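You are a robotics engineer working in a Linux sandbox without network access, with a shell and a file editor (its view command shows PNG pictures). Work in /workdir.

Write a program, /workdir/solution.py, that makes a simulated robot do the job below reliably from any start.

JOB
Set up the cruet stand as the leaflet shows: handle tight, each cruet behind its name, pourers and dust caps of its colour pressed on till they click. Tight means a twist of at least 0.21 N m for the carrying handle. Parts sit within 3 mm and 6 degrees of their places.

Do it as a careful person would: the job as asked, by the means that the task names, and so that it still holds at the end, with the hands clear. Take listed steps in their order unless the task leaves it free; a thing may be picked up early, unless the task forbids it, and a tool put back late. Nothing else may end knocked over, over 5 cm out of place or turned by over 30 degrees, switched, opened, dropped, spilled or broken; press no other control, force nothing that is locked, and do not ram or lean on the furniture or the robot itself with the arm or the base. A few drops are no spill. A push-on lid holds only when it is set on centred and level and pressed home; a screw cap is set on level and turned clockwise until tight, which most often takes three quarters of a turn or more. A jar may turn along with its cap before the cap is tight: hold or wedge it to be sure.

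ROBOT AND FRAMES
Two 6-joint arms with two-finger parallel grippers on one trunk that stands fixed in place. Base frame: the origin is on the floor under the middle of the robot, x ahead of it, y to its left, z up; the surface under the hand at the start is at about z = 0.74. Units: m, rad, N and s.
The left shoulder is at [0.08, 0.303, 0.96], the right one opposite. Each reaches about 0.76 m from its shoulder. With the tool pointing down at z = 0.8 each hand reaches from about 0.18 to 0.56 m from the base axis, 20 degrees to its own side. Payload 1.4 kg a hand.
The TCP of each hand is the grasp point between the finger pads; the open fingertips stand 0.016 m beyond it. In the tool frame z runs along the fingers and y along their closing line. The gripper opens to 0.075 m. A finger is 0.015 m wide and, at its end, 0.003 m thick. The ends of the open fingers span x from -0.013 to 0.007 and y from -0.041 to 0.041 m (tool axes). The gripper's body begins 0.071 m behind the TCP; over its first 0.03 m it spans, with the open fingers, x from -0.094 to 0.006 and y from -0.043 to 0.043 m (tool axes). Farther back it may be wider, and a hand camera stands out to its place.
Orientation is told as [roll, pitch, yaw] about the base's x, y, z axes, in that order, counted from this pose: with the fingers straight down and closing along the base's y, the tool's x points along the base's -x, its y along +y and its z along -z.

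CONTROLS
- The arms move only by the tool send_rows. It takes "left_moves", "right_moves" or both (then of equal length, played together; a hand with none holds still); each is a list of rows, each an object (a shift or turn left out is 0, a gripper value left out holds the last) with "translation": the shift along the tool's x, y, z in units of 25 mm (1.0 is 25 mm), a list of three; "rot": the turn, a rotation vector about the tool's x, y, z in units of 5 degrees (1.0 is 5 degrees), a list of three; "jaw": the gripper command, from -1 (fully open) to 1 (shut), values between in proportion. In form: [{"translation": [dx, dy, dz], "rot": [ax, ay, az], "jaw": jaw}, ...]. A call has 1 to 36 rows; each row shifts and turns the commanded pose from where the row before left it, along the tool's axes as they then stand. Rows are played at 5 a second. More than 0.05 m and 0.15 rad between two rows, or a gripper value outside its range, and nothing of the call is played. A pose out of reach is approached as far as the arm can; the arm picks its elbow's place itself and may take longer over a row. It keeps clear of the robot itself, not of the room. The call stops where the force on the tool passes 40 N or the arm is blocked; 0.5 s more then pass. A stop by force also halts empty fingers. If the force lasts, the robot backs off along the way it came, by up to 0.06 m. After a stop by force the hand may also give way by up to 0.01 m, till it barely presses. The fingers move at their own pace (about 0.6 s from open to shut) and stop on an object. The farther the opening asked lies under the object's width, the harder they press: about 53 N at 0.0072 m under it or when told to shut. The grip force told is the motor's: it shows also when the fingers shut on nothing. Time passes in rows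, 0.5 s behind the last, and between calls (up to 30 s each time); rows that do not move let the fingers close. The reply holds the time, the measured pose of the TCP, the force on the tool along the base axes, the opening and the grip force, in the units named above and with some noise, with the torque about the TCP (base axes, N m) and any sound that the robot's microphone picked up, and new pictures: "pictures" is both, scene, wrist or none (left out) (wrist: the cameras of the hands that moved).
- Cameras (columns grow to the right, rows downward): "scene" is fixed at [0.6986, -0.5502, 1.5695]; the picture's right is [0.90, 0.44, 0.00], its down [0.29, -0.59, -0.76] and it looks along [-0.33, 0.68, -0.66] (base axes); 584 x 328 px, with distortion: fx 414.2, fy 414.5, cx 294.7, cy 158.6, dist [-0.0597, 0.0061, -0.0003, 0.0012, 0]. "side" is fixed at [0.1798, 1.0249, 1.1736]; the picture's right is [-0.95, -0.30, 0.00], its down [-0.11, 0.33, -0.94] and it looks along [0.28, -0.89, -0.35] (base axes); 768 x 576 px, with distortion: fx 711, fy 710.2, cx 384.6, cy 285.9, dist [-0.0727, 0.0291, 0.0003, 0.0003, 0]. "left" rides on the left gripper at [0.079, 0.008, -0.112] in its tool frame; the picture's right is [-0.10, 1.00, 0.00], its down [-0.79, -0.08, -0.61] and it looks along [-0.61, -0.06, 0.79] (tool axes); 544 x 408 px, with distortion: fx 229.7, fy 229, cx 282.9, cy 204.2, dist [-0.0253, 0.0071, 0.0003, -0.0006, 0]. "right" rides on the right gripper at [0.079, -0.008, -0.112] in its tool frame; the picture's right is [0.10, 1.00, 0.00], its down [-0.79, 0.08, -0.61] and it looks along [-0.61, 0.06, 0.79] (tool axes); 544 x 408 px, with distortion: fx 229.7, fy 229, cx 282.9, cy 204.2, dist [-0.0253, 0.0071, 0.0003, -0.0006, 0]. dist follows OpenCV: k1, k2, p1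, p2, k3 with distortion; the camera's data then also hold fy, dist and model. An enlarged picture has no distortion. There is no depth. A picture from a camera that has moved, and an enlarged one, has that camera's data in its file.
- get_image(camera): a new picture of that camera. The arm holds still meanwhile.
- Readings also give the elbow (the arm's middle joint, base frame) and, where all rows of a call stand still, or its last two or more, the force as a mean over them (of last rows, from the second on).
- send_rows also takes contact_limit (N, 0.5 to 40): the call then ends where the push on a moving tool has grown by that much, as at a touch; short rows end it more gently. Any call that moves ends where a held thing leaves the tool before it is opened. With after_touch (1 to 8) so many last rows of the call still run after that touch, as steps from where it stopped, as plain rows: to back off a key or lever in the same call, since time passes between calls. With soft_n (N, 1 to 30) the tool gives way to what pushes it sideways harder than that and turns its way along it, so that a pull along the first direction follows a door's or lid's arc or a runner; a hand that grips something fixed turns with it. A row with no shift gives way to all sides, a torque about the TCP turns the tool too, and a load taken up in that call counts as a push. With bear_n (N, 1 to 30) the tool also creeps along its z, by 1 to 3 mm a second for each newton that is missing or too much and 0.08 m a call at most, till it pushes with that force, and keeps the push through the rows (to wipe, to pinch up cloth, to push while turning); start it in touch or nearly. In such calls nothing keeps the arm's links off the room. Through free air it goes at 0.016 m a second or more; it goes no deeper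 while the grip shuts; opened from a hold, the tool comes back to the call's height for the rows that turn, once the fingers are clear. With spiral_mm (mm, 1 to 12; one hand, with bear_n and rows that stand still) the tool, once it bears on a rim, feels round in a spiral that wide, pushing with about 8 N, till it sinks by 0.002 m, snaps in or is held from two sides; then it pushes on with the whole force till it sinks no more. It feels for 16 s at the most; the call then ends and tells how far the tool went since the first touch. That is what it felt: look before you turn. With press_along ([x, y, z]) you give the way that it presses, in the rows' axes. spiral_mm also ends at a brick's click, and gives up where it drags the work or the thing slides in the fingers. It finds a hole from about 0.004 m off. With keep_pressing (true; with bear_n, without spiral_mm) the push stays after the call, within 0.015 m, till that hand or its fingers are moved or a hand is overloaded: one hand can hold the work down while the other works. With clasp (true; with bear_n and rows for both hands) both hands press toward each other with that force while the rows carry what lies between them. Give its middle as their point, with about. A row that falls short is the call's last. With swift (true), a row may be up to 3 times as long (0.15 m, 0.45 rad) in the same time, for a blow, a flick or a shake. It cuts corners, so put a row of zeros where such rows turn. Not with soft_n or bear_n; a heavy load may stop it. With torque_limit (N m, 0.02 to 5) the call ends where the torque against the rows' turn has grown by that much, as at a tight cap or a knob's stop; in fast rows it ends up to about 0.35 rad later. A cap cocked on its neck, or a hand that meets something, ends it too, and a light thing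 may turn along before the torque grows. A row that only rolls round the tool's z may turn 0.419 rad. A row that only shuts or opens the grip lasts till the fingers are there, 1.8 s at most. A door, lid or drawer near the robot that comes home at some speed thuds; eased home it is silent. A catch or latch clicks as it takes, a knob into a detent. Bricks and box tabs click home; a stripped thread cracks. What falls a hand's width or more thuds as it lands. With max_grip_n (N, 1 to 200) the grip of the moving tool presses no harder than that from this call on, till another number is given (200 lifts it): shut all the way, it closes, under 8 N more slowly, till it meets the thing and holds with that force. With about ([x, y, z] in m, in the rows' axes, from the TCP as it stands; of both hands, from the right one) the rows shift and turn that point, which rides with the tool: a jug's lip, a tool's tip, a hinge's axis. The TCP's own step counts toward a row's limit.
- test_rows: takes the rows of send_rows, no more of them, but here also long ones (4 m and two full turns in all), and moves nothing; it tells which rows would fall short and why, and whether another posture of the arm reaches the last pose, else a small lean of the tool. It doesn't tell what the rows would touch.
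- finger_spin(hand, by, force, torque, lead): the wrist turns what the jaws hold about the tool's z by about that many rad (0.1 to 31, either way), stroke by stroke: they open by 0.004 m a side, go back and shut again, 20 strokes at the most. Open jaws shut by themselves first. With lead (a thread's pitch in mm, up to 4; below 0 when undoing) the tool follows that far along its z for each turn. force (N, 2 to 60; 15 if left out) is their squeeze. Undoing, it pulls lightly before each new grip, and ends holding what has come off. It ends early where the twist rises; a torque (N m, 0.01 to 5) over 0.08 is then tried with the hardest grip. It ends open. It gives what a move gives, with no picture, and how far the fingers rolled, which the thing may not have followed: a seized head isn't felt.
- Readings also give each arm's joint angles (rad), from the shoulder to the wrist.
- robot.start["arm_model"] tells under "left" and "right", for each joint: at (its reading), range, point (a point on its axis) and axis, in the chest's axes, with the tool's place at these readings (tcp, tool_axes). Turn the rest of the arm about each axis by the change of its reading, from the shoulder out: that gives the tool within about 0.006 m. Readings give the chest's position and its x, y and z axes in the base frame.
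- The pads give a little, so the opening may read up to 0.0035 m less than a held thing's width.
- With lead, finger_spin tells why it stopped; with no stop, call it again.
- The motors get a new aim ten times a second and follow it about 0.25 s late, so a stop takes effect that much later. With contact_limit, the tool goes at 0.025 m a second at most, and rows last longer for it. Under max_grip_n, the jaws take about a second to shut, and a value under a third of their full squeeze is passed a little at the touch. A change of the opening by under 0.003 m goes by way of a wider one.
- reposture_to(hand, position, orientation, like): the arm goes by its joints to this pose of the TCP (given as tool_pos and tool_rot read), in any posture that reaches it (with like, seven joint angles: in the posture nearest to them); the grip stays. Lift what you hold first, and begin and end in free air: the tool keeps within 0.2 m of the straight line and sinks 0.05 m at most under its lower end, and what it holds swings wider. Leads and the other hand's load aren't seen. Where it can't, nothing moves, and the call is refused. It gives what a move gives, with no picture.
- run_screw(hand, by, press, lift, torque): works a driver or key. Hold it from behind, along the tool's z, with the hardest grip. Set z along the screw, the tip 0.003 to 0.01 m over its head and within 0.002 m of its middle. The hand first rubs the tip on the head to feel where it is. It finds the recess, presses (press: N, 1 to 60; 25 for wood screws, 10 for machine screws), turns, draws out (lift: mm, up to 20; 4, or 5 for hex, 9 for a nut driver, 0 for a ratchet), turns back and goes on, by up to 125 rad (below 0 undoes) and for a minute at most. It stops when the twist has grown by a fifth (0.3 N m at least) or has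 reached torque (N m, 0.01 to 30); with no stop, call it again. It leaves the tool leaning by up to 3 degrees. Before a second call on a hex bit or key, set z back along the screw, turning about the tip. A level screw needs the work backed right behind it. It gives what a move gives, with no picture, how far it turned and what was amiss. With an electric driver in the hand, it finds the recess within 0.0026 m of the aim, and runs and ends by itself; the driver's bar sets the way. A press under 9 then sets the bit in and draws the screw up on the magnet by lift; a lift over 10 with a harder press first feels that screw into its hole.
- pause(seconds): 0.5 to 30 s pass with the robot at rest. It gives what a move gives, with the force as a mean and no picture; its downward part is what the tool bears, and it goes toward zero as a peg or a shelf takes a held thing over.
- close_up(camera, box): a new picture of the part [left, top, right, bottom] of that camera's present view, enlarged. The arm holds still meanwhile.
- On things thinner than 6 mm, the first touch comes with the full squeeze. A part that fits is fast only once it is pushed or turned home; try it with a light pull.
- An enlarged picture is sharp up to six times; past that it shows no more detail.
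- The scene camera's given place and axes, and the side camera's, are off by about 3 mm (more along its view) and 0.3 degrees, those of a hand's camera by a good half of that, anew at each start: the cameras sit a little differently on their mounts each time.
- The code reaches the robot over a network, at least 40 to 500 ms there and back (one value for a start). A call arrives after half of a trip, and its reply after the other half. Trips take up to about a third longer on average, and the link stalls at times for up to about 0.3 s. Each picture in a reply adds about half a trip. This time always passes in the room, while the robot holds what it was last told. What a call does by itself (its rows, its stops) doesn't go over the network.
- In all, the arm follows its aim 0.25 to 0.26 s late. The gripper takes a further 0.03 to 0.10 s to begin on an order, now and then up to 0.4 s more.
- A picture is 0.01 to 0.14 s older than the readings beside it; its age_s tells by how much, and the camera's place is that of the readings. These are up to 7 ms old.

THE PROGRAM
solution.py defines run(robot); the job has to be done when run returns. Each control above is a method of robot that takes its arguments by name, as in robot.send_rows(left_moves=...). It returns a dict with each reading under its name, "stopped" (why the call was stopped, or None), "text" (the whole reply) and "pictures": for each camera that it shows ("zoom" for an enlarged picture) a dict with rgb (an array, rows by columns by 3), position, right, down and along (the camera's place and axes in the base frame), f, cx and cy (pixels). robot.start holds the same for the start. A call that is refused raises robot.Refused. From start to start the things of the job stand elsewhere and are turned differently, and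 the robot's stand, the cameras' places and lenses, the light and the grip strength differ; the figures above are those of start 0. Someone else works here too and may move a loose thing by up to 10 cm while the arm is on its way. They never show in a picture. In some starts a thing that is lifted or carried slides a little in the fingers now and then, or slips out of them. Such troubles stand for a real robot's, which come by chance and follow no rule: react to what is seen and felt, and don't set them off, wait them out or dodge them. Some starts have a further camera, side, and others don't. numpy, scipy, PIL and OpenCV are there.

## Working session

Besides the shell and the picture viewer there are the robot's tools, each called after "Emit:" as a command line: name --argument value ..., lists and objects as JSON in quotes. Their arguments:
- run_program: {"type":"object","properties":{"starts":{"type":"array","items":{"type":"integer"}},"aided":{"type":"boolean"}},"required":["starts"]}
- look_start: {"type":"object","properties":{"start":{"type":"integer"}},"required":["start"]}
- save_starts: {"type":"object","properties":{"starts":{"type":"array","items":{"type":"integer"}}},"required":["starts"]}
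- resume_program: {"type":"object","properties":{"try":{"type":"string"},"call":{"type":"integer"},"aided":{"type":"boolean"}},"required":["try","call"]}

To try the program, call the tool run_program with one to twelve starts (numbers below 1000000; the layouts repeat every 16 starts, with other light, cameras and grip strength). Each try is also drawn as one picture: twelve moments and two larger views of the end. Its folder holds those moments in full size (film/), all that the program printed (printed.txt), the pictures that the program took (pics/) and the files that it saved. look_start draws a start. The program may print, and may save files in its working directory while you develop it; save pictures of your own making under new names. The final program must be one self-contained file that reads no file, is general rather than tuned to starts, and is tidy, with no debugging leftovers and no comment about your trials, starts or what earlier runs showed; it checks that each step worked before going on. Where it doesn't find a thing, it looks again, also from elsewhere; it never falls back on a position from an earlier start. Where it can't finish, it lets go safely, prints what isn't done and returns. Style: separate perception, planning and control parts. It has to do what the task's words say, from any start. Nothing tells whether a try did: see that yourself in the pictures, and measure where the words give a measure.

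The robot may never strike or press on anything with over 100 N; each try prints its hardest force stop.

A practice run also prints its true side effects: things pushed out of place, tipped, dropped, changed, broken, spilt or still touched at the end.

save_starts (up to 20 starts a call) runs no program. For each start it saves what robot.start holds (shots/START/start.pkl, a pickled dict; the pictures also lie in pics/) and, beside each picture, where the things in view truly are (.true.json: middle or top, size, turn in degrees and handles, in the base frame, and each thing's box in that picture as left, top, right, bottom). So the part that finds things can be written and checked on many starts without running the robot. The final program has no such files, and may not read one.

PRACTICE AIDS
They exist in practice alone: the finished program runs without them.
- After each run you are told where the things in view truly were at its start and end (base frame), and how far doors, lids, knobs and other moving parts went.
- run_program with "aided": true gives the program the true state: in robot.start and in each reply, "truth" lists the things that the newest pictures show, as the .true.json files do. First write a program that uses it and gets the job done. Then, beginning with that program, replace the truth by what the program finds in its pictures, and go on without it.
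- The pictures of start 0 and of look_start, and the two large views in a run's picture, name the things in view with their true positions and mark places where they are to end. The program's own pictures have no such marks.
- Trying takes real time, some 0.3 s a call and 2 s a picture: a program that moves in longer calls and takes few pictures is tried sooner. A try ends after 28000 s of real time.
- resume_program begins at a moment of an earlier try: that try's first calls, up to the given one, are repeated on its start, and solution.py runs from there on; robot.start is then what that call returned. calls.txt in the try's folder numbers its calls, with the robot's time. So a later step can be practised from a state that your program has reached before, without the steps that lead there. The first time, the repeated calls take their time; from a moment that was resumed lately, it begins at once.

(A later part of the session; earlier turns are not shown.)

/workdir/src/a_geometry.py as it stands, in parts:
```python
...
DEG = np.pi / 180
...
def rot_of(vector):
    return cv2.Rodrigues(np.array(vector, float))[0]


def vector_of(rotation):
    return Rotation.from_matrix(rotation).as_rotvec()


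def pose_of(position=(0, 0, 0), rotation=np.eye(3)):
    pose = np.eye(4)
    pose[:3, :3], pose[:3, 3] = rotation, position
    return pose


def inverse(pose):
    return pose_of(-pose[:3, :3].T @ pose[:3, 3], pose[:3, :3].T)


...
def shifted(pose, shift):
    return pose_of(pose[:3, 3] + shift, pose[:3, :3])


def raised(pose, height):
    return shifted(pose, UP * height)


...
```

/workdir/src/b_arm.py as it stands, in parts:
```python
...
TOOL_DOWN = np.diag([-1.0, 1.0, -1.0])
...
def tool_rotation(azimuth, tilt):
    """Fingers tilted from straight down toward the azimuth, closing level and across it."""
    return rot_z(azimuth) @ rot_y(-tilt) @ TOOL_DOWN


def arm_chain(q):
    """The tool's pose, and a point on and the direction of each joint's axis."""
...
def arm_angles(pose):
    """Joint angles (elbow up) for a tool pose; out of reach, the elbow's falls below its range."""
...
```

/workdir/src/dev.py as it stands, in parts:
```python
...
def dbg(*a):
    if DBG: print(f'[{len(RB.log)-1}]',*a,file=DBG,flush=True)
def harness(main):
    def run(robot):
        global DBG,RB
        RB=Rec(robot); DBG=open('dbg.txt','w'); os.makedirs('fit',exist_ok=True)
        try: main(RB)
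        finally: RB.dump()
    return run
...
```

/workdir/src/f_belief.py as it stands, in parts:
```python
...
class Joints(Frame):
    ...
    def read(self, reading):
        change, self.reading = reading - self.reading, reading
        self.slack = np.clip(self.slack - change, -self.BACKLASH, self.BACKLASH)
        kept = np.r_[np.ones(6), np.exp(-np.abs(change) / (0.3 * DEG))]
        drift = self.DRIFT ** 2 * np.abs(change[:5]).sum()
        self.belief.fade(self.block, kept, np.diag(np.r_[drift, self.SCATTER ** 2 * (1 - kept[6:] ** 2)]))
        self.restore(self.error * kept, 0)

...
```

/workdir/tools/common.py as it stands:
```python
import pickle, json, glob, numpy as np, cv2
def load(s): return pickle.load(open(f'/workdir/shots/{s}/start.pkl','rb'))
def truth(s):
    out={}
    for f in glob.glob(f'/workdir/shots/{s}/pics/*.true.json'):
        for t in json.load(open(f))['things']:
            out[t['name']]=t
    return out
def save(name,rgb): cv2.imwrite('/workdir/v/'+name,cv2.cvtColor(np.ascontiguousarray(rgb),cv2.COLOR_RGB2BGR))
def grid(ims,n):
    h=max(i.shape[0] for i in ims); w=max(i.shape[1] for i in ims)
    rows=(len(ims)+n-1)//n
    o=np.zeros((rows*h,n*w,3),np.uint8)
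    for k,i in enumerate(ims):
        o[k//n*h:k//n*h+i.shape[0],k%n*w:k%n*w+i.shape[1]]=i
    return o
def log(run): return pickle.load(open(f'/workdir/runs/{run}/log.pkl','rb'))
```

View /workdir/v/a.png

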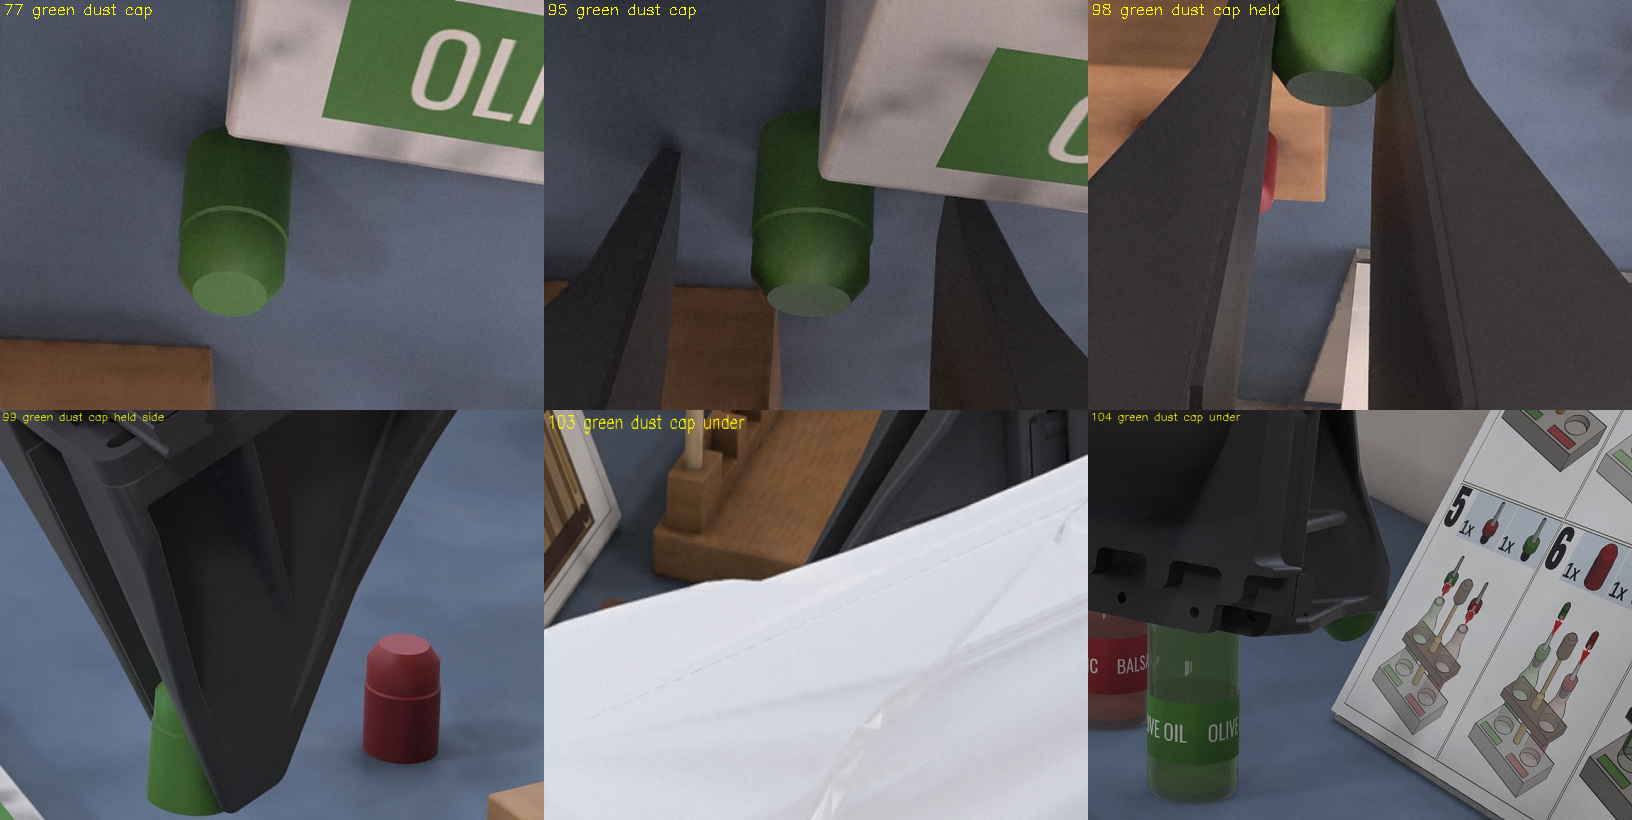

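View /workdir/v/b.png

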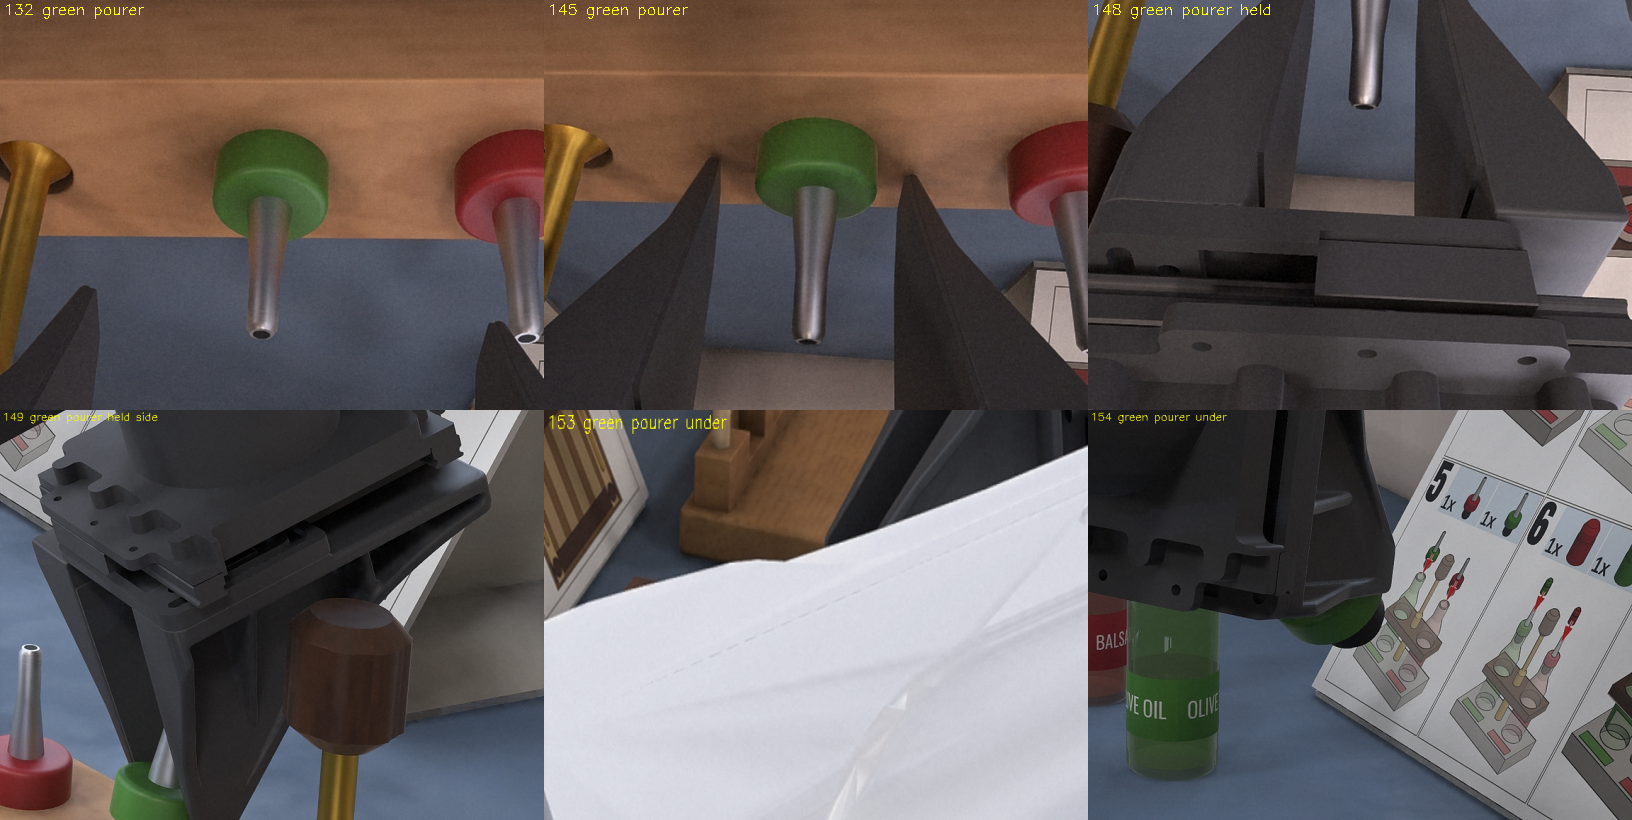

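View /workdir/v/c.png

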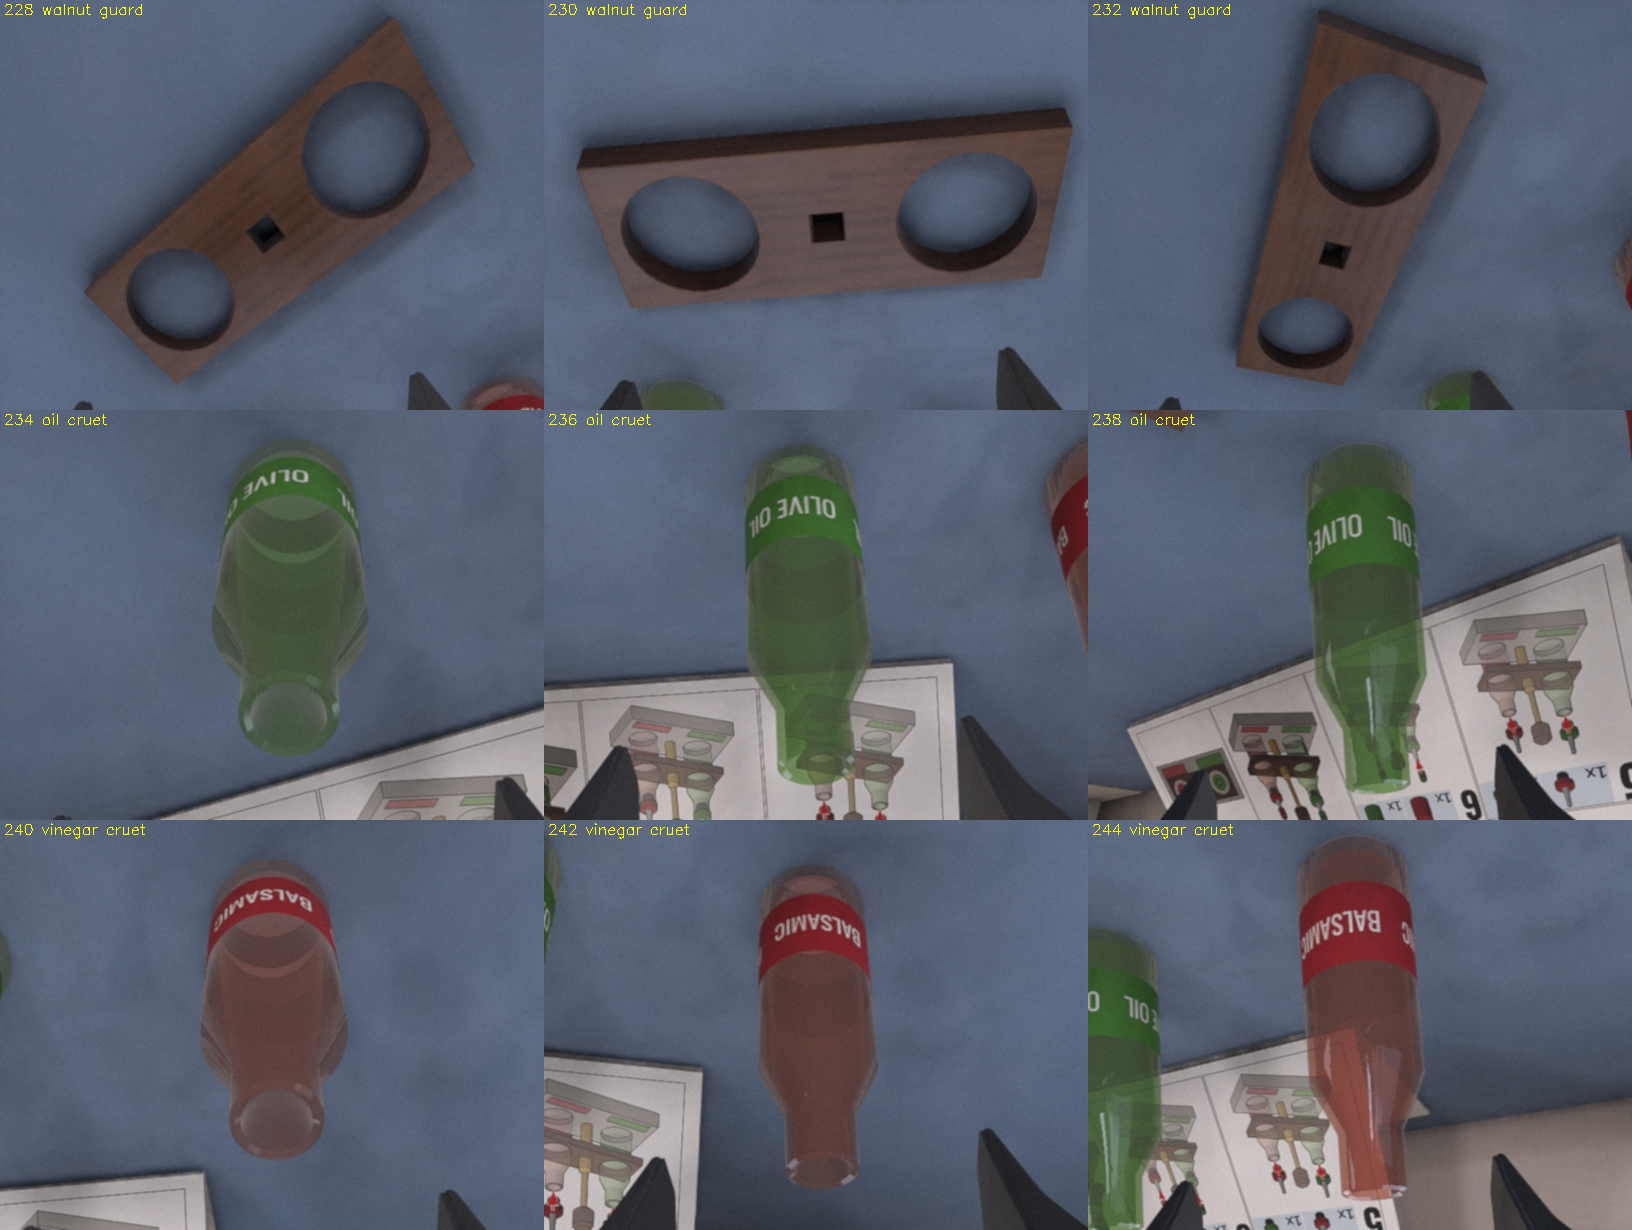

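```bash
cd /workdir/tools && cat > l2.py <<'EOF'
from common import *
import sys
for f in ('a_geometry','b_arm'): exec(open(f'/workdir/src/{f}.py').read())
np.set_printoptions(precision=3,suppress=True,linewidth=200)
L=log('005_start5')
for i in list(range(78,101))+list(range(133,152)):
    n,k,r=L[i]
    if n=='send_rows':
        rows=k['right_moves']; t=sum(np.array(x.get('translation',[0,0,0])) for x in rows)*25; ro=sum(np.array(x.get('rot',[0,0,0])) for x in rows)*5
        print(i,len(rows),t.round(1),ro.round(1),'->',np.array(r['right_tool_pos'])*1000,r['right_tool_rot'],r['right_joint angles'],r['right_force'],r['stopped'])
print(L[147][2]['text'])
print(L[97][2]['text'])
EOF
python l2.py
```

```text
78 1 [0 0 0] [0 0 0] -> [ 457.8 -144.5  818.8] [0.047, -0.579, 0.051] [0.398, 0.447, 0.0, 2.019, 0.11, 1.712, 0.293] [-1.7, 0.2, 1.4] None
79 2 [-6.5 -9.6 34.2] [ 0.3  1.1 -0.1] -> [ 477.9 -152.3  791.1] [0.033, -0.555, 0.061] [0.361, 0.572, 0.0, 1.941, 0.086, 1.695, 0.257] [-3.8, -0.1, 0.8] None
80 1 [-5.4  0.8  0.7] [-0.2 -0.3  0.3] -> [ 484.6 -150.6  793.7] [0.046, -0.56, 0.056] [0.356, 0.583, 0.0, 1.913, 0.094, 1.686, 0.255] [-3.2, -0.5, -0.1] None
81 1 [ 2.  -0.5 -0.8] [0.4 0.  0.1] -> [ 484.8 -150.6  794. ] [0.045, -0.562, 0.052] [0.356, 0.581, 0.0, 1.913, 0.094, 1.688, 0.257] [-0.2, 0.5, 0.6] None
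82 1 [ 2.1 -0.3 -0.8] [ 0.2  0.1 -0.1] -> [ 481.5 -152.2  791.3] [0.042, -0.553, 0.054] [0.356, 0.581, 0.0, 1.923, 0.094, 1.688, 0.257] [0.5, 0.8, 0.5] None
83 1 [-1.9  0.8 -1.2] [ 0.1 -0.4 -0. ] -> [ 481.3 -152.9  791.4] [0.033, -0.551, 0.056] [0.358, 0.581, 0.0, 1.923, 0.096, 1.696, 0.258] [0.9, 0.0, -1.2] None
84 1 [-2.1  2.  -1. ] [-0.3 -0.5  0. ] -> [ 483.  -150.9  792.1] [0.039, -0.564, 0.056] [0.36, 0.579, 0.0, 1.927, 0.082, 1.695, 0.258] [3.2, 1.4, -1.5] None
85 1 [ 0.1  1.4 -1.8] [-0.1  0.2 -0.1] -> [ 480.5 -150.9  791. ] [0.035, -0.553, 0.058] [0.363, 0.581, 0.0, 1.927, 0.093, 1.696, 0.26] [0.4, -0.2, -1.4] None
86 1 [-2.6  1.6 -1.3] [-0.3 -0.4 -0. ] -> [ 480.4 -150.4  791.6] [0.035, -0.555, 0.058] [0.363, 0.579, 0.0, 1.927, 0.093, 1.696, 0.26] [0.1, 0.1, -1.9] None
87 2 [13.6  0.3 24.7] [-0.3 -0.3  0. ] -> [ 489.5 -145.3  775.8] [0.054, -0.59, 0.049] [0.365, 0.634, 0.0, 1.932, -0.003, 1.691, 0.262] [0.1, -0.3, 1.9] None
88 1 [14.  -3.6  6. ] [ 0.4  1.8 -0.3] -> [ 482.5 -148.   764.4] [0.042, -0.562, 0.056] [0.365, 0.653, 0.0, 1.941, -0.005, 1.693, 0.262] [0.6, -0.5, 3.5] None
89 1 [ 1.7 -1.1  0.7] [ 0.   0.2 -0.1] -> [ 482.5 -148.   764.3] [0.043, -0.564, 0.056] [0.365, 0.653, 0.0, 1.944, -0.009, 1.693, 0.262] [-0.2, -0.6, 5.0] None
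90 1 [ 1.4 -1.   0.4] [ 0.   0.3 -0.1] -> [ 482.6 -148.9  764.2] [0.042, -0.564, 0.059] [0.363, 0.653, 0.0, 1.944, -0.009, 1.691, 0.257] [0.3, 0.1, 4.8] None
91 1 [ 1.1 -1.1  0.4] [0.1 0.2 0.1] -> [ 482.7 -149.1  764.3] [0.042, -0.564, 0.059] [0.363, 0.653, 0.0, 1.944, -0.009, 1.691, 0.258] [0.1, 0.5, 4.6] None
92 1 [ 1.1 -1.1  0.4] [0.1 0.2 0.1] -> [ 482.9 -149.7  764.1] [0.041, -0.564, 0.057] [0.361, 0.653, 0.0, 1.944, -0.009, 1.691, 0.257] [-0.8, 0.6, 5.5] None
93 1 [ 1.1 -1.1  0.4] [0.1 0.2 0.1] -> [ 483.1 -150.2  763.9] [0.041, -0.564, 0.057] [0.36, 0.653, 0.0, 1.944, -0.009, 1.691, 0.257] [0.5, 1.4, 5.3] None
94 1 [ 1.1 -1.1  0.3] [0.2 0.2 0.1] -> [ 483.1 -150.4  763.9] [0.04, -0.564, 0.056] [0.36, 0.653, 0.0, 1.944, -0.009, 1.693, 0.258] [-2.0, 0.0, 5.4] None
96 1 [0 0 0] [0 0 0] -> [ 483.4 -151.8  763.7] [0.037, -0.564, 0.057] [0.358, 0.653, 0.0, 1.946, -0.009, 1.695, 0.255] [0.4, 0.0, 3.2] None
97 3 [-30.8   1.9 -50.8] [-0.   0.3  0.1] -> [ 469.3 -156.5  803.7] [0.021, -0.504, 0.063] [0.358, 0.539, 0.0, 1.913, 0.199, 1.691, 0.258] [-1.0, 0.2, -1.5] None
100 8 [ -62.1  -88.1 -155.7] [-0.1 -3.4 -0. ] -> [ 451.7 -248.6  967.3] [0.027, -0.562, 0.052] [0.129, 0.126, 0.0, 1.796, 0.658, 1.587, 0.065] [0.8, 0.5, -2.3] None
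133 1 [0 0 0] [0 0 0] -> [ 541.6 -223.3  840.7] [0.033, -0.562, 0.005] [0.164, 0.602, 0.0, 1.66, 0.318, 1.621, 0.133] [-2.6, 0.8, 0.3] None
134 2 [-12.4  -6.   33.1] [0.3 0.  0.2] -> [ 567.6 -230.8  818.3] [0.029, -0.562, -0.004] [0.141, 0.728, 0.0, 1.545, 0.309, 1.618, 0.122] [-5.5, -0.6, 1.0] None
135 1 [-2.6  2.6  0.6] [-0.2 -0.  -0.4] -> [ 570.8 -229.9  819.3] [0.028, -0.566, 0.002] [0.141, 0.735, 0.0, 1.529, 0.314, 1.618, 0.119] [-1.7, -0.7, 0.7] None
136 1 [ 0.9  2.2 -0.3] [-0.1  0.2 -0.1] -> [ 569.9 -228.3  818.9] [0.031, -0.56, 0.003] [0.143, 0.735, 0.0, 1.527, 0.321, 1.614, 0.119] [-3.7, -0.3, 0.1] None
137 2 [16.1  1.1 25.2] [ 0.  -0.1 -0.1] -> [ 579.6 -225.8  801.9] [0.035, -0.594, 0.004] [0.147, 0.782, 0.0, 1.534, 0.232, 1.616, 0.119] [-2.8, -0.7, 3.3] None
138 1 [15.9  0.1  5.2] [ 0.3  1.9 -0.2] -> [ 573.5 -225.8  791.8] [0.024, -0.578, 0.01] [0.15, 0.791, 0.0, 1.557, 0.22, 1.621, 0.117] [-2.6, -1.8, 6.3] None
139 1 [5.2 0.1 0.3] [-0.1  0.9  0.1] -> [ 573.3 -225.3  791.8] [0.026, -0.578, 0.01] [0.15, 0.789, 0.0, 1.557, 0.22, 1.621, 0.119] [0.2, -0.4, 6.3] None
140 1 [ 4.8 -0.1  0.2] [-0.1  0.9  0.1] -> [ 573.1 -225.   792.1] [0.026, -0.578, 0.01] [0.15, 0.789, 0.0, 1.557, 0.22, 1.621, 0.119] [2.5, -0.2, 5.8] None
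141 1 [ 4.6 -0.4  0.3] [-0.1  0.9  0.1] -> [ 572.8 -225.4  791.8] [0.028, -0.578, 0.009] [0.15, 0.789, 0.0, 1.56, 0.216, 1.621, 0.119] [0.4, 0.2, 4.9] None
142 1 [ 4.  -0.6  0.2] [0.  0.9 0.1] -> [ 572.6 -225.2  791.7] [0.026, -0.582, 0.01] [0.15, 0.787, 0.0, 1.564, 0.211, 1.621, 0.119] [-1.3, -0.4, 4.5] None
143 1 [ 3.8 -0.5  0.2] [-0.   1.1  0.1] -> [ 571.3 -225.6  791.3] [0.028, -0.571, 0.009] [0.15, 0.787, 0.0, 1.56, 0.225, 1.62, 0.119] [-2.0, -0.6, 3.8] None
144 1 [ 2.6 -0.6  1. ] [0.  0.5 0.1] -> [ 571.2 -225.4  791.2] [0.028, -0.571, 0.009] [0.15, 0.787, 0.0, 1.56, 0.225, 1.62, 0.119] [-0.2, -0.2, 5.2] None
146 1 [0 0 0] [0 0 0] -> [ 570.2 -226.2  791.2] [0.028, -0.566, 0.007] [0.148, 0.787, 0.0, 1.559, 0.232, 1.62, 0.12] [1.3, 0.5, 5.6] None
147 3 [-30.9   0.8 -49.6] [-0.   0.2  0.1] -> [ 544.8 -228.8  806.5] [0.019, -0.421, 0.005] [0.147, 0.766, 0.0, 1.478, 0.476, 1.609, 0.129] [0.0, -0.6, -1.3] None
150 8 [   8.3  -15.4 -187.3] [-0.5 -8.1 -0.1] -> [ 451.4 -249.   978.1] [0.044, -0.571, -0.001] [0.129, 0.113, 0.0, 1.77, 0.688, 1.599, 0.11] [1.2, 1.1, -0.3] None
151 8 [ 15.1 -23.5 -35.8] [ 10.8 -50.9   8.1] -> [ 410.6 -271.1  988.1] [0.464, -1.433, -0.668] [0.291, -0.386, 0.0, 2.796, -0.7, 2.059, 0.127] [0.3, -1.2, 1.5] None
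time_s: 124.2
left_tool_pos: [0.2478, 0.452, 0.9816]
left_tool_rot: [0.004, 0.006, 0.0]
left_force: [-0.7, -0.3, 0.0]
left_moment: [0.03, 0.02, -0.01]
left_gripper_width: 0.0751
left_finger_force: 0.0
left_joint angles: [-0.578, 0.019, 0.0, 1.799, 1.325, 1.576, -0.578]
left_elbow: [0.081, 0.314, 1.2241]
right_tool_pos: [0.5448, -0.2288, 0.8065]
right_tool_rot: [0.019, -0.421, 0.005]
right_force: [0.0, -0.6, -1.3]
right_moment: [-0.02, -0.02, 0.0]
right_gripper_width: 0.0262
right_finger_force: 59.6
right_joint angles: [0.147, 0.766, 0.0, 1.478, 0.476, 1.609, 0.129]
right_elbow: [0.261, -0.27, 1.15]
right joints allow a turn about the tool's z of: [1.92, -2.269]
chest position: [0.0, -0.0001, 0.9602]
chest axes: [[1.0, 0.0, 0.0], [0.0, 1.0, 0.0], [0.0, 0.0, 1.0]]
time_s: 77.6
left_tool_pos: [0.2475, 0.4518, 0.9817]
left_tool_rot: [0.004, 0.006, 0.0]
left_force: [-0.9, -1.0, -0.8]
left_moment: [0.03, -0.01, 0.03]
left_gripper_width: 0.0751
left_finger_force: 0.1
left_joint angles: [-0.578, 0.019, 0.0, 1.801, 1.325, 1.578, -0.578]
left_elbow: [0.081, 0.314, 1.2241]
right_tool_pos: [0.4693, -0.1565, 0.8037]
right_tool_rot: [0.021, -0.504, 0.063]
right_force: [-1.0, 0.2, -1.5]
right_moment: [-0.02, -0.09, 0.03]
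right_gripper_width: 0.0133
right_finger_force: 60.2
right_joint angles: [0.358, 0.539, 0.0, 1.913, 0.199, 1.691, 0.258]
right_elbow: [0.206, -0.2461, 1.1871]
right joints allow a turn about the tool's z of: [1.745, -2.443]
chest position: [0.0, -0.0001, 0.9602]
chest axes: [[1.0, 0.0, 0.0], [0.0, 1.0, 0.0], [0.0, 0.0, 1.0]]
```

```bash
cd /workdir/tools && cat > l3.py <<'EOF'
from common import *
import sys
for f in ('a_geometry','b_arm'): exec(open(f'/workdir/src/{f}.py').read())
np.set_printoptions(precision=1,suppress=True,linewidth=220,formatter={'float':lambda x:f'{x:7.1f}'})
run,h,i0,i1=sys.argv[1],sys.argv[2],int(sys.argv[3]),int(sys.argv[4])
L=log(run); root=pose_of((0.06,0.3 if h=='left' else -.3,.96))
def P(r): return pose_of(r[h+'_tool_pos'],Rotation.from_euler('xyz',r[h+'_tool_rot']).as_matrix()@TOOL_DOWN)
def Q(p): return arm_angles(inverse(root)@p)
cmd=P(L[0][2]); print(L[0][2][h+'_tool_pos'],L[0][2][h+'_tool_rot']); q0=Q(cmd); c0=q0
for i,(n,k,r) in enumerate(L):
    if n=='send_rows' and h+'_moves' in k:
        for x in k[h+'_moves']: cmd=cmd@pose_of(np.array(x.get('translation',[0,0,0]))*.025,rot_of(np.array(x.get('rot',[0,0,0]))*5*DEG))
        q=Q(P(r)); c=Q(cmd)
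        if i0<=i<i1: print(f'{i:3d}','dc',(c-c0)*1000,'dq',(q-q0)*1000,'c-q',(c-q)*1000)
        q0,c0=q,c
EOF
python l3.py 005_start5 right 0 100
```

```text
[0.363, -0.2125, 0.9705] [0.009, -0.009, -0.002]
  2 dc [  369.8   -30.8     4.3    37.4    -6.5  -367.8] dq [  363.5   -29.1     9.7    34.9    -0.9  -363.5] c-q [    6.3    -1.7    -5.4     2.5    -5.6    -4.3]
  3 dc [   -8.9   290.3  -198.4  -195.9    -7.2   605.8] dq [   -3.5   280.4  -199.8  -189.1   -13.8   598.5] c-q [    0.9     8.2    -4.1    -4.4     0.9     2.9]
  5 dc [  -64.6  -203.6   434.0  -384.5   239.3   814.4] dq [  -58.9  -181.5   426.7  -385.5   239.0   811.0] c-q [   -4.9   -13.8     3.3    -3.3     1.2     6.3]
  7 dc [   33.1   141.8  -363.6   332.7  -294.0 -1611.8] dq [   23.5   114.6  -345.9   321.1  -286.1 -1598.1] c-q [    4.6    13.4   -14.4     8.3    -6.8    -7.4]
  9 dc [   52.6  -337.3   655.1  -625.1    47.6   749.0] dq [   57.4  -308.5   627.1  -603.8    36.0   733.7] c-q [   -0.2   -15.5    13.6   -13.1     4.9     7.9]
 11 dc [   11.9     0.4    -0.6     0.4    -4.5   -11.0] dq [    8.5     0.9     1.3    -0.2    -1.5    -1.4] c-q [    3.2   -16.0    11.7   -12.5     1.9    -1.7]
 13 dc [   -4.0    -0.2     0.3    -0.2     1.5     3.7] dq [   -2.8    -2.4     2.2    -1.8     0.2     0.8] c-q [    2.0   -13.8     9.8   -10.9     3.2     1.2]
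 15 dc [   -4.0    -0.2     0.3    -0.1     1.5     3.7] dq [   -2.1     2.3    -1.7     1.2     1.6     1.0] c-q [    0.2   -16.3    11.7   -12.2     3.1     3.9]
 17 dc [   -4.0    -0.2     0.2    -0.1     1.5     3.7] dq [   -1.1    -2.4     3.9    -3.5     0.4     1.1] c-q [   -2.6   -14.1     8.0    -8.9     4.2     6.5]
 19 dc [   -4.0    -0.1     0.2    -0.1     1.5     3.7] dq [   -1.3    -1.9    -0.4     1.4    -0.1     2.1] c-q [   -5.3   -12.3     8.6   -10.3     5.8     8.1]
 21 dc [   -4.0    -0.1     0.2    -0.1     1.5     3.7] dq [   -7.0     0.4     0.4    -0.9     3.0     6.4] c-q [   -2.2   -12.8     8.4    -9.6     4.3     5.4]
 23 dc [   -4.0    -0.1     0.2    -0.1     1.5     3.7] dq [   -5.1    -0.3    -0.4     0.6     4.2     4.6] c-q [   -1.1   -12.6     9.0   -10.2     1.6     4.4]
 25 dc [   -4.0    -0.1     0.1    -0.1     1.5     3.7] dq [   -1.3    -0.1     0.5    -0.5     0.6     1.2] c-q [   -3.8   -12.5     8.6    -9.9     2.6     6.9]
 27 dc [    4.0     0.1    -0.1     0.1    -1.5    -3.7] dq [    1.1     0.3     0.2     0.6    -2.4    -1.0] c-q [   -0.9   -12.8     8.3   -10.4     3.5     4.2]
 29 dc [    4.0     0.1    -0.2     0.1    -1.5    -3.7] dq [    1.3     0.2    -0.3     0.1    -0.6    -1.2] c-q [    1.8   -12.9     8.5   -10.4     2.5     1.8]
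 31 dc [    4.0     0.1    -0.2     0.1    -1.5    -3.7] dq [    2.3    -0.8     1.0    -0.2     0.7     1.5] c-q [    3.4   -12.0     7.3   -10.1     0.3    -3.4]
 33 dc [    4.0     0.1    -0.2     0.1    -1.5    -3.7] dq [    1.5    -0.1     0.6    -0.5     0.5    -3.2] c-q [    5.9   -11.7     6.5    -9.4    -1.7    -3.9]
 35 dc [    4.0     0.1    -0.2     0.1    -1.5    -3.7] dq [    6.6     0.2    -1.0     0.8     0.0    -4.2] c-q [    3.2   -11.7     7.3   -10.1    -3.2    -3.4]
 37 dc [    4.0     0.2    -0.3     0.1    -1.5    -3.7] dq [    0.0     0.0     0.0     0.0     0.0     0.0] c-q [    7.2   -11.6     7.0   -10.0    -4.7    -7.1]
 39 dc [ -309.8   -23.4  -262.9   662.8    24.9  -284.9] dq [ -302.6   -41.3  -250.6   650.2    18.7  -282.3] c-q [   -0.0     6.3    -5.3     2.7     1.4    -9.6]
 40 dc [   -9.8    85.3   192.0  -260.8    -0.6    -4.5] dq [   -2.6    85.5   167.7  -241.9     0.0   -11.7] c-q [   -7.2     6.1    19.0   -16.2     0.8    -2.4]
 43 dc [  102.1    -0.3    27.4   -20.7     0.4   697.8] dq [   91.8     8.3    47.8   -38.1     1.7   689.0] c-q [    3.0    -2.5    -1.5     1.3    -0.5     6.4]
 46 dc [   97.5   -87.4    75.3     0.3    -2.3   698.8] dq [   98.1   -80.0    68.9     3.5    -2.7   697.3] c-q [    2.4   -10.0     4.9    -1.9    -0.1     7.9]
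 49 dc [ -281.4    -2.0    -0.2    -1.1     0.4 -2087.9] dq [ -275.5     1.8    -3.4     1.9    -0.0 -2071.9] c-q [   -3.5   -13.8     8.2    -4.9     0.3    -8.1]
 52 dc [  -28.1  -124.9   137.8   -16.4    -1.5  -770.8] dq [  -32.3  -129.3   137.9   -12.7    -1.1  -774.0] c-q [    0.6    -9.4     8.1    -8.6    -0.0    -4.9]
 55 dc [  -47.4   210.2  -105.9  -104.6    -0.1  1624.7] dq [  -48.2   197.5   -95.9  -105.9    -0.5  1610.3] c-q [    1.4     3.2    -1.9    -7.3     0.3     9.5]
 56 dc [    0.0     0.0     0.0     0.0     0.0     0.0] dq [   -0.1    -0.3    -0.0     0.1     0.9    -1.9] c-q [    1.5     3.5    -1.9    -7.5    -0.5    11.4]
 57 dc [    0.0     0.0     0.0     0.0     0.0     0.0] dq [    0.7     0.2    -0.3     0.3    -0.9     1.3] c-q [    0.8     3.3    -1.6    -7.8     0.4    10.1]
 59 dc [    0.0     0.0     0.0     0.0     0.0     0.0] dq [   -0.5    -1.0     1.2    -8.5     0.6     2.6] c-q [    1.3     4.3    -2.8     0.7    -0.2     7.5]
 60 dc [    0.0     0.0     0.0     0.0     0.0     0.0] dq [   -0.1     0.3    -0.4     0.1     0.0     0.1] c-q [    1.3     3.9    -2.4     0.6    -0.2     7.4]
 62 dc [    0.0     0.0     0.0     0.0     0.0     0.0] dq [    0.4    -0.3     0.4    -0.1    -0.0    -0.4] c-q [    1.0     4.2    -2.7     0.7    -0.2     7.8]
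 63 dc [    0.0     0.0     0.0     0.0     0.0     0.0] dq [    0.0     0.0     0.0     0.0     0.0     0.0] c-q [    1.0     4.2    -2.7     0.7    -0.2     7.8]
 65 dc [    0.0     0.0     0.0     0.0     0.0     0.0] dq [    0.3     1.3    -1.5     1.2     0.3     0.7] c-q [    0.7     2.9    -1.2    -0.5    -0.4     7.1]
 66 dc [    0.0     0.0     0.0     0.0     0.0     0.0] dq [    0.0     0.0     0.0     0.0     0.0     0.0] c-q [    0.7     2.9    -1.2    -0.5    -0.4     7.1]
 68 dc [    0.0     0.0     0.0     0.0     0.0     0.0] dq [   -0.3    -0.9     1.0    -1.1    -0.0     2.3] c-q [    1.0     3.8    -2.2     0.6    -0.4     4.7]
 69 dc [    0.0     0.0     0.0     0.0     0.0     0.0] dq [    0.0     0.0     0.0     0.0     0.0     0.0] c-q [    1.0     3.8    -2.2     0.6    -0.4     4.7]
 72 dc [    0.0     0.0     0.0     0.0     0.0     0.0] dq [    0.2     0.6    -0.7     1.0     0.4     2.7] c-q [    0.8     3.2    -1.6    -0.5    -0.8     2.0]
 73 dc [   -0.8  -113.0  -240.9   353.9    -0.0     0.8] dq [   -0.3  -101.2  -235.3   350.8    -0.0     4.1] c-q [    0.3    -8.6    -7.1     2.6    -0.8    -1.3]
 74 dc [  252.7    33.2   -27.4  -488.9  -151.8  -111.9] dq [  248.8    15.5   -21.9  -481.6  -148.1  -110.9] c-q [    4.2     9.1   -12.6    -4.7    -4.4    -2.2]
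 75 dc [    0.0     0.0     0.0     0.0     0.0     0.0] dq [    0.3     0.2    -0.2     0.1    -0.1    -0.2] c-q [    4.0     8.9   -12.5    -4.8    -4.3    -2.0]
 76 dc [  -13.3   297.2   204.9  -500.2     8.9    14.6] dq [   -6.3   294.2   192.1  -506.8     2.1     8.2] c-q [   -3.1    11.9     0.3     1.8     2.5     4.3]
 78 dc [    0.0     0.0     0.0     0.0     0.0     0.0] dq [    0.3     2.8     0.6     1.1    -0.9    -1.1] c-q [   -3.4     9.1    -0.2     0.7     3.4     5.4]
 79 dc [  -39.8   131.7   -97.0   -18.5    20.7    33.2] dq [  -37.1   125.9   -78.3   -25.9    17.8    35.9] c-q [   -6.0    15.0   -19.0     8.0     6.3     2.8]
 80 dc [   -3.3     5.7   -18.8     6.2     4.4    -1.6] dq [   -5.9     9.9   -27.4     9.2    11.8     1.9] c-q [   -3.4    10.8   -10.5     5.0    -1.1    -0.7]
 81 dc [    2.5    -4.3     8.8    -2.1    -7.3    -3.4] dq [    1.0    -0.7     0.5    -0.9    -4.1    -4.0] c-q [   -1.9     7.2    -2.2     3.9    -4.3    -0.2]
 82 dc [    2.5    -4.3     8.7    -2.1    -5.0    -1.4] dq [   -1.0     0.0     9.6    -0.4     1.0     1.1] c-q [    1.7     2.9    -3.0     2.2   -10.3    -2.6]
 83 dc [    2.6    -4.3     0.0    -1.8    -5.0    -1.3] dq [    1.6     0.6    -3.2     6.8    -8.0    -0.3] c-q [    2.7    -2.0     0.2    -6.3    -7.3    -3.7]
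 84 dc [    2.6    -4.3     1.9    -7.6     2.0    -1.3] dq [    2.4    -1.4     5.1   -17.7     1.2     0.1] c-q [    2.9    -4.9    -3.1     3.8    -6.6    -5.1]
 85 dc [    2.6    -4.2    -1.9     9.1     2.0    -1.4] dq [    2.2     1.0    -1.5    12.2    -1.2    -2.0] c-q [    3.3   -10.1    -3.5     0.7    -3.4    -4.4]
 86 dc [    1.6    -4.2    -1.8    -2.1     2.0    -0.2] dq [    1.5    -2.1     1.4    -1.1    -1.3    -1.0] c-q [    3.3   -12.3    -6.7    -0.3    -0.1    -3.7]
 87 dc [    0.5    74.5    18.0   -99.5     3.0     0.3] dq [    1.8    53.6     5.8   -97.2     3.5    -2.9] c-q [    2.0     8.6     5.5    -2.5    -0.6    -0.5]
 88 dc [   -1.4    22.4    12.8    -2.9     1.3     3.3] dq [    0.3    20.8     8.8     0.1    -0.7     0.7] c-q [    0.3    10.3     9.5    -5.5     1.4     2.1]
 89 dc [   -1.7     1.6     4.0    -2.8     1.3     3.3] dq [   -0.1    -0.6     2.7    -4.4     0.5     0.5] c-q [   -1.3    12.5    10.7    -3.9     2.2     4.9]
 90 dc [   -1.7     1.6     1.3     1.5     1.3     3.3] dq [   -2.2    -0.3     1.2    -1.2     1.8     4.4] c-q [   -0.9    14.4    10.8    -1.3     1.7     3.8]
 91 dc [   -1.7     1.6     0.1     2.6    -0.3    -0.3] dq [   -0.6    -0.2    -0.1     0.3     0.3     0.5] c-q [   -2.1    16.2    11.0     1.0     1.1     3.0]
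 92 dc [   -1.7     1.6     0.1     2.6    -0.6    -0.8] dq [   -0.9     0.7    -0.2    -0.1    -1.5    -0.9] c-q [   -2.9    17.1    11.4     3.7     2.0     3.1]
 93 dc [   -1.7     1.6     0.1     2.6    -0.6    -0.8] dq [   -1.4     0.6     0.1    -0.8     0.7     1.2] c-q [   -3.2    18.1    11.4     7.1     0.7     1.2]
 94 dc [   -1.7     1.4     0.1     3.1    -0.6    -1.0] dq [    0.1    -0.0    -0.0     0.4    -1.5    -0.9] c-q [   -5.0    19.6    11.5     9.7     1.6     1.1]
 96 dc [    0.0     0.0     0.0     0.0     0.0     0.0] dq [   -2.5     0.3     0.4    -0.3    -1.1     2.9] c-q [   -2.5    19.3    11.2    10.0     2.7    -1.8]
 97 dc [   -0.5  -143.3   -58.9   206.5     1.6    -2.0] dq [   -0.3  -114.9   -32.7   209.5     2.9    -3.9] c-q [   -2.8    -9.1   -15.0     7.0     1.4     0.0]
```

```bash
cd /workdir && cat > src/exp3.py <<'EOF'
def main(rb):
    h='right'; root=pose_of((0.06,-.3,.96))
    def P(r): return pose_of(r[h+'_tool_pos'],Rotation.from_euler('xyz',r[h+'_tool_rot']).as_matrix()@TOOL_DOWN)
    def Q(p): return arm_angles(inverse(root)@p)
    def F(q): return root@arm_chain(q)[0]
    S={}
    def rep(p):
        r=rb.reposture_to(hand=h,position=list(p[:3,3]),orientation=list(Rotation.from_matrix(p[:3,:3]@TOOL_DOWN).as_euler('xyz')))
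        S['c']=Q(p); S['q']=Q(P(r)); dbg('rep',(S['c']-S['q'])*1000); return r
    def go(qs,tag='',**k):
        rows=[]; c0=S['c']
        for q in qs:
            rel=inverse(F(S['c']))@F(q); S['c']=q
            rows.append({'translation':list(rel[:3,3]/.025),'rot':list(vector_of(rel[:3,:3])/(5*DEG))})
        r=rb.send_rows(right_moves=rows,**k); q=Q(P(r)); dbg(tag,'dc',(S['c']-c0)*1000,'dq',(q-S['q'])*1000,'c-q',(S['c']-q)*1000,r['right_force']); S['q']=q
    np.set_printoptions(formatter={'float':lambda x:f'{x:6.1f}'})
    p=pose_of([.42,-.2,.92],tool_rotation(0.2,.4))
    r=rep(p); dbg(r['text'])
    r=rb.test_rows(right_moves=[{'translation':[0,0,0]}]); dbg(r)
    r=rb.test_rows(right_moves=[{'translation':[-30,0,0]}]); dbg(r)
    go([S['c']]); go([S['c']]); 
    e=np.array([1,1,1,0,0,0])*1e-3
    for s,n in ((2,16),(-2,24),(2,22)):
        for k in range(n): go([S['c']+e*s],'123')
    e=np.array([0,0,0,1,1,1])*1e-3
    for s,n in ((2,14),(-2,20)):
        for k in range(n): go([S['c']+e*s],'456')
    r=rep(p); r=rep(shifted(p,[0,0,-.005])); r=rep(p)
    rng=np.random.default_rng(0); c=S['c'].copy(); A=np.array([10,20,18,16,10,14])*1e-3
    for k in range(8):
        t=c+rng.normal(0,.01,6); go([t+A*(-1)**(j//2)*(1-(j//2)/8) for j in range(16)]+[t],'dither')
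    for k in range(6):
        go([Q(raised(p,.05))]*2,'up'); 
        for j in range(4): go([Q(raised(F(S['c']),-.01))],'down')
run=harness(main)
EOF
cat src/a_geometry.py src/b_arm.py src/dev.py src/exp3.py > solution.py
```

```text
(no output)
```

Emit:
run_program --starts '[5,2]'

```text
start 5: the program crashed; ended at 110 s after 113 calls; force stops 0; side effects: none; picture: runs/006_start5/film.png
truly, at the start (base frame, m): marble base middle [0.406, -0.073, 0.787], turned 91.0 degrees; walnut guard middle [0.42, 0.242, 0.746], turned -66.0 degrees; oil cruet middle [0.544, 0.213, 0.804], turned 168.0 degrees; vinegar cruet middle [0.538, 0.334, 0.804], turned 160.0 degrees; carrying handle middle [0.579, -0.288, 0.806], turned -80.0 degrees; green pourer middle [0.569, -0.229, 0.783], turned -80.0 degrees; green dust cap middle [0.482, -0.156, 0.751], turned 79.0 degrees; red pourer middle [0.559, -0.172, 0.783], turned -80.0 degrees; red dust cap middle [0.547, -0.078, 0.751], turned 128.0 degrees; peg block middle [0.569, -0.231, 0.754], turned -80.0 degrees; long dark slat middle [0.375, -0.548, 0.749], turned -90.0 degrees; green name slat middle [0.43, -0.548, 0.749], turned -90.0 degrees; long dark slat middle [0.485, -0.548, 0.749], turned -90.0 degrees; long dark slat middle [0.54, -0.548, 0.749], turned -90.0 degrees
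truly, at the end (base frame, m): marble base middle [0.406, -0.073, 0.787], turned 91.0 degrees; walnut guard middle [0.42, 0.242, 0.746], turned -66.0 degrees; oil cruet middle [0.544, 0.213, 0.804], turned 168.0 degrees; vinegar cruet middle [0.538, 0.334, 0.804], turned 160.0 degrees; carrying handle middle [0.579, -0.288, 0.806], turned -80.0 degrees; green pourer middle [0.569, -0.229, 0.783], turned -80.0 degrees; green dust cap middle [0.482, -0.156, 0.751], turned 79.0 degrees; red pourer middle [0.559, -0.172, 0.783], turned -80.0 degrees; red dust cap middle [0.547, -0.078, 0.751], turned 128.0 degrees; peg block middle [0.569, -0.231, 0.754], turned -80.0 degrees; green name slat middle [0.43, -0.548, 0.749], turned -90.0 degrees; long dark slat middle [0.375, -0.548, 0.749], turned -90.0 degrees; long dark slat middle [0.485, -0.548, 0.749], turned -90.0 degrees; long dark slat middle [0.54, -0.548, 0.749], turned -90.0 degrees; long pale slat middle [0.595, -0.548, 0.749], turned -90.0 degrees; long dark slat middle [0.65, -0.548, 0.749], turned -90.0 degrees
Traceback (most recent call last):
  File "solution.py", line 163, in run
    try: main(RB)
         ~~~~^^^^
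  File "solution.py", line 206, in main
    go([Q(raised(p,.05))]*2,'up');
    ~~^^^^^^^^^^^^^^^^^^^^^^^^^^^
  File "solution.py", line 188, in go
    r=rb.send_rows(right_moves=rows,**k); q=Q(P(r)); dbg(tag,'dc',(S['c']-c0)*1000,'dq',(q-S['q'])*1000,'c-q',(S['c']-q)*1000,r['right_force']); S['q']=q
  File "solution.py", line 151, in f
    r=getattr(s.r,n)(**k); s.log.append((n,k,r)); s.note(r)
Refused: row 1 steps farther than a row can; nothing moved

start 2: the program crashed; ended at 118 s after 113 calls; force stops 0; side effects: none; picture: runs/006_start2/film.png
truly, at the start (base frame, m): marble base middle [0.4, 0.064, 0.787], turned -90.0 degrees; walnut guard middle [0.28, 0.22, 0.746], turned -173.0 degrees; oil cruet middle [0.478, 0.227, 0.804], turned -35.0 degrees; vinegar cruet middle [0.288, 0.3, 0.804], turned 173.0 degrees; carrying handle middle [0.451, -0.207, 0.806], turned -93.0 degrees; green pourer middle [0.455, -0.147, 0.783], turned -93.0 degrees; green dust cap middle [0.306, 0.008, 0.751], turned -60.0 degrees; red pourer middle [0.458, -0.089, 0.783], turned -93.0 degrees; red dust cap middle [0.303, -0.106, 0.751], turned -87.0 degrees; peg block middle [0.454, -0.149, 0.754], turned -93.0 degrees; leaflet middle [0.642, 0.117, 0.873], turned -93.0 degrees
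truly, at the end (base frame, m): marble base middle [0.4, 0.064, 0.787], turned -90.0 degrees; walnut guard middle [0.28, 0.22, 0.746], turned -173.0 degrees; oil cruet middle [0.478, 0.227, 0.804], turned -35.0 degrees; vinegar cruet middle [0.288, 0.3, 0.804], turned 173.0 degrees; carrying handle middle [0.451, -0.207, 0.806], turned -93.0 degrees; green pourer middle [0.455, -0.147, 0.783], turned -93.0 degrees; green dust cap middle [0.306, 0.008, 0.751], turned -60.0 degrees; red pourer middle [0.458, -0.089, 0.783], turned -93.0 degrees; red dust cap middle [0.303, -0.106, 0.751], turned -87.0 degrees; peg block middle [0.454, -0.149, 0.754], turned -93.0 degrees; long dark slat middle [0.44, -0.498, 0.749], turned -90.0 degrees; long dark slat middle [0.385, -0.498, 0.749], turned -90.0 degrees; long pale slat middle [0.495, -0.498, 0.749], turned -90.0 degrees; green name slat middle [0.33, -0.498, 0.749], turned -90.0 degrees; long dark slat middle [0.55, -0.498, 0.749], turned -90.0 degrees; long dark slat middle [0.275, -0.498, 0.749], turned -90.0 degrees
Traceback (most recent call last):
  File "solution.py", line 163, in run
    try: main(RB)
         ~~~~^^^^
  File "solution.py", line 206, in main
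    go([Q(raised(p,.05))]*2,'up');
    ~~^^^^^^^^^^^^^^^^^^^^^^^^^^^
  File "solution.py", line 188, in go
    r=rb.send_rows(right_moves=rows,**k); q=Q(P(r)); dbg(tag,'dc',(S['c']-c0)*1000,'dq',(q-S['q'])*1000,'c-q',(S['c']-q)*1000,r['right_force']); S['q']=q
  File "solution.py", line 151, in f
    r=getattr(s.r,n)(**k); s.log.append((n,k,r)); s.note(r)
Refused: row 1 steps farther than a row can; nothing moved
```

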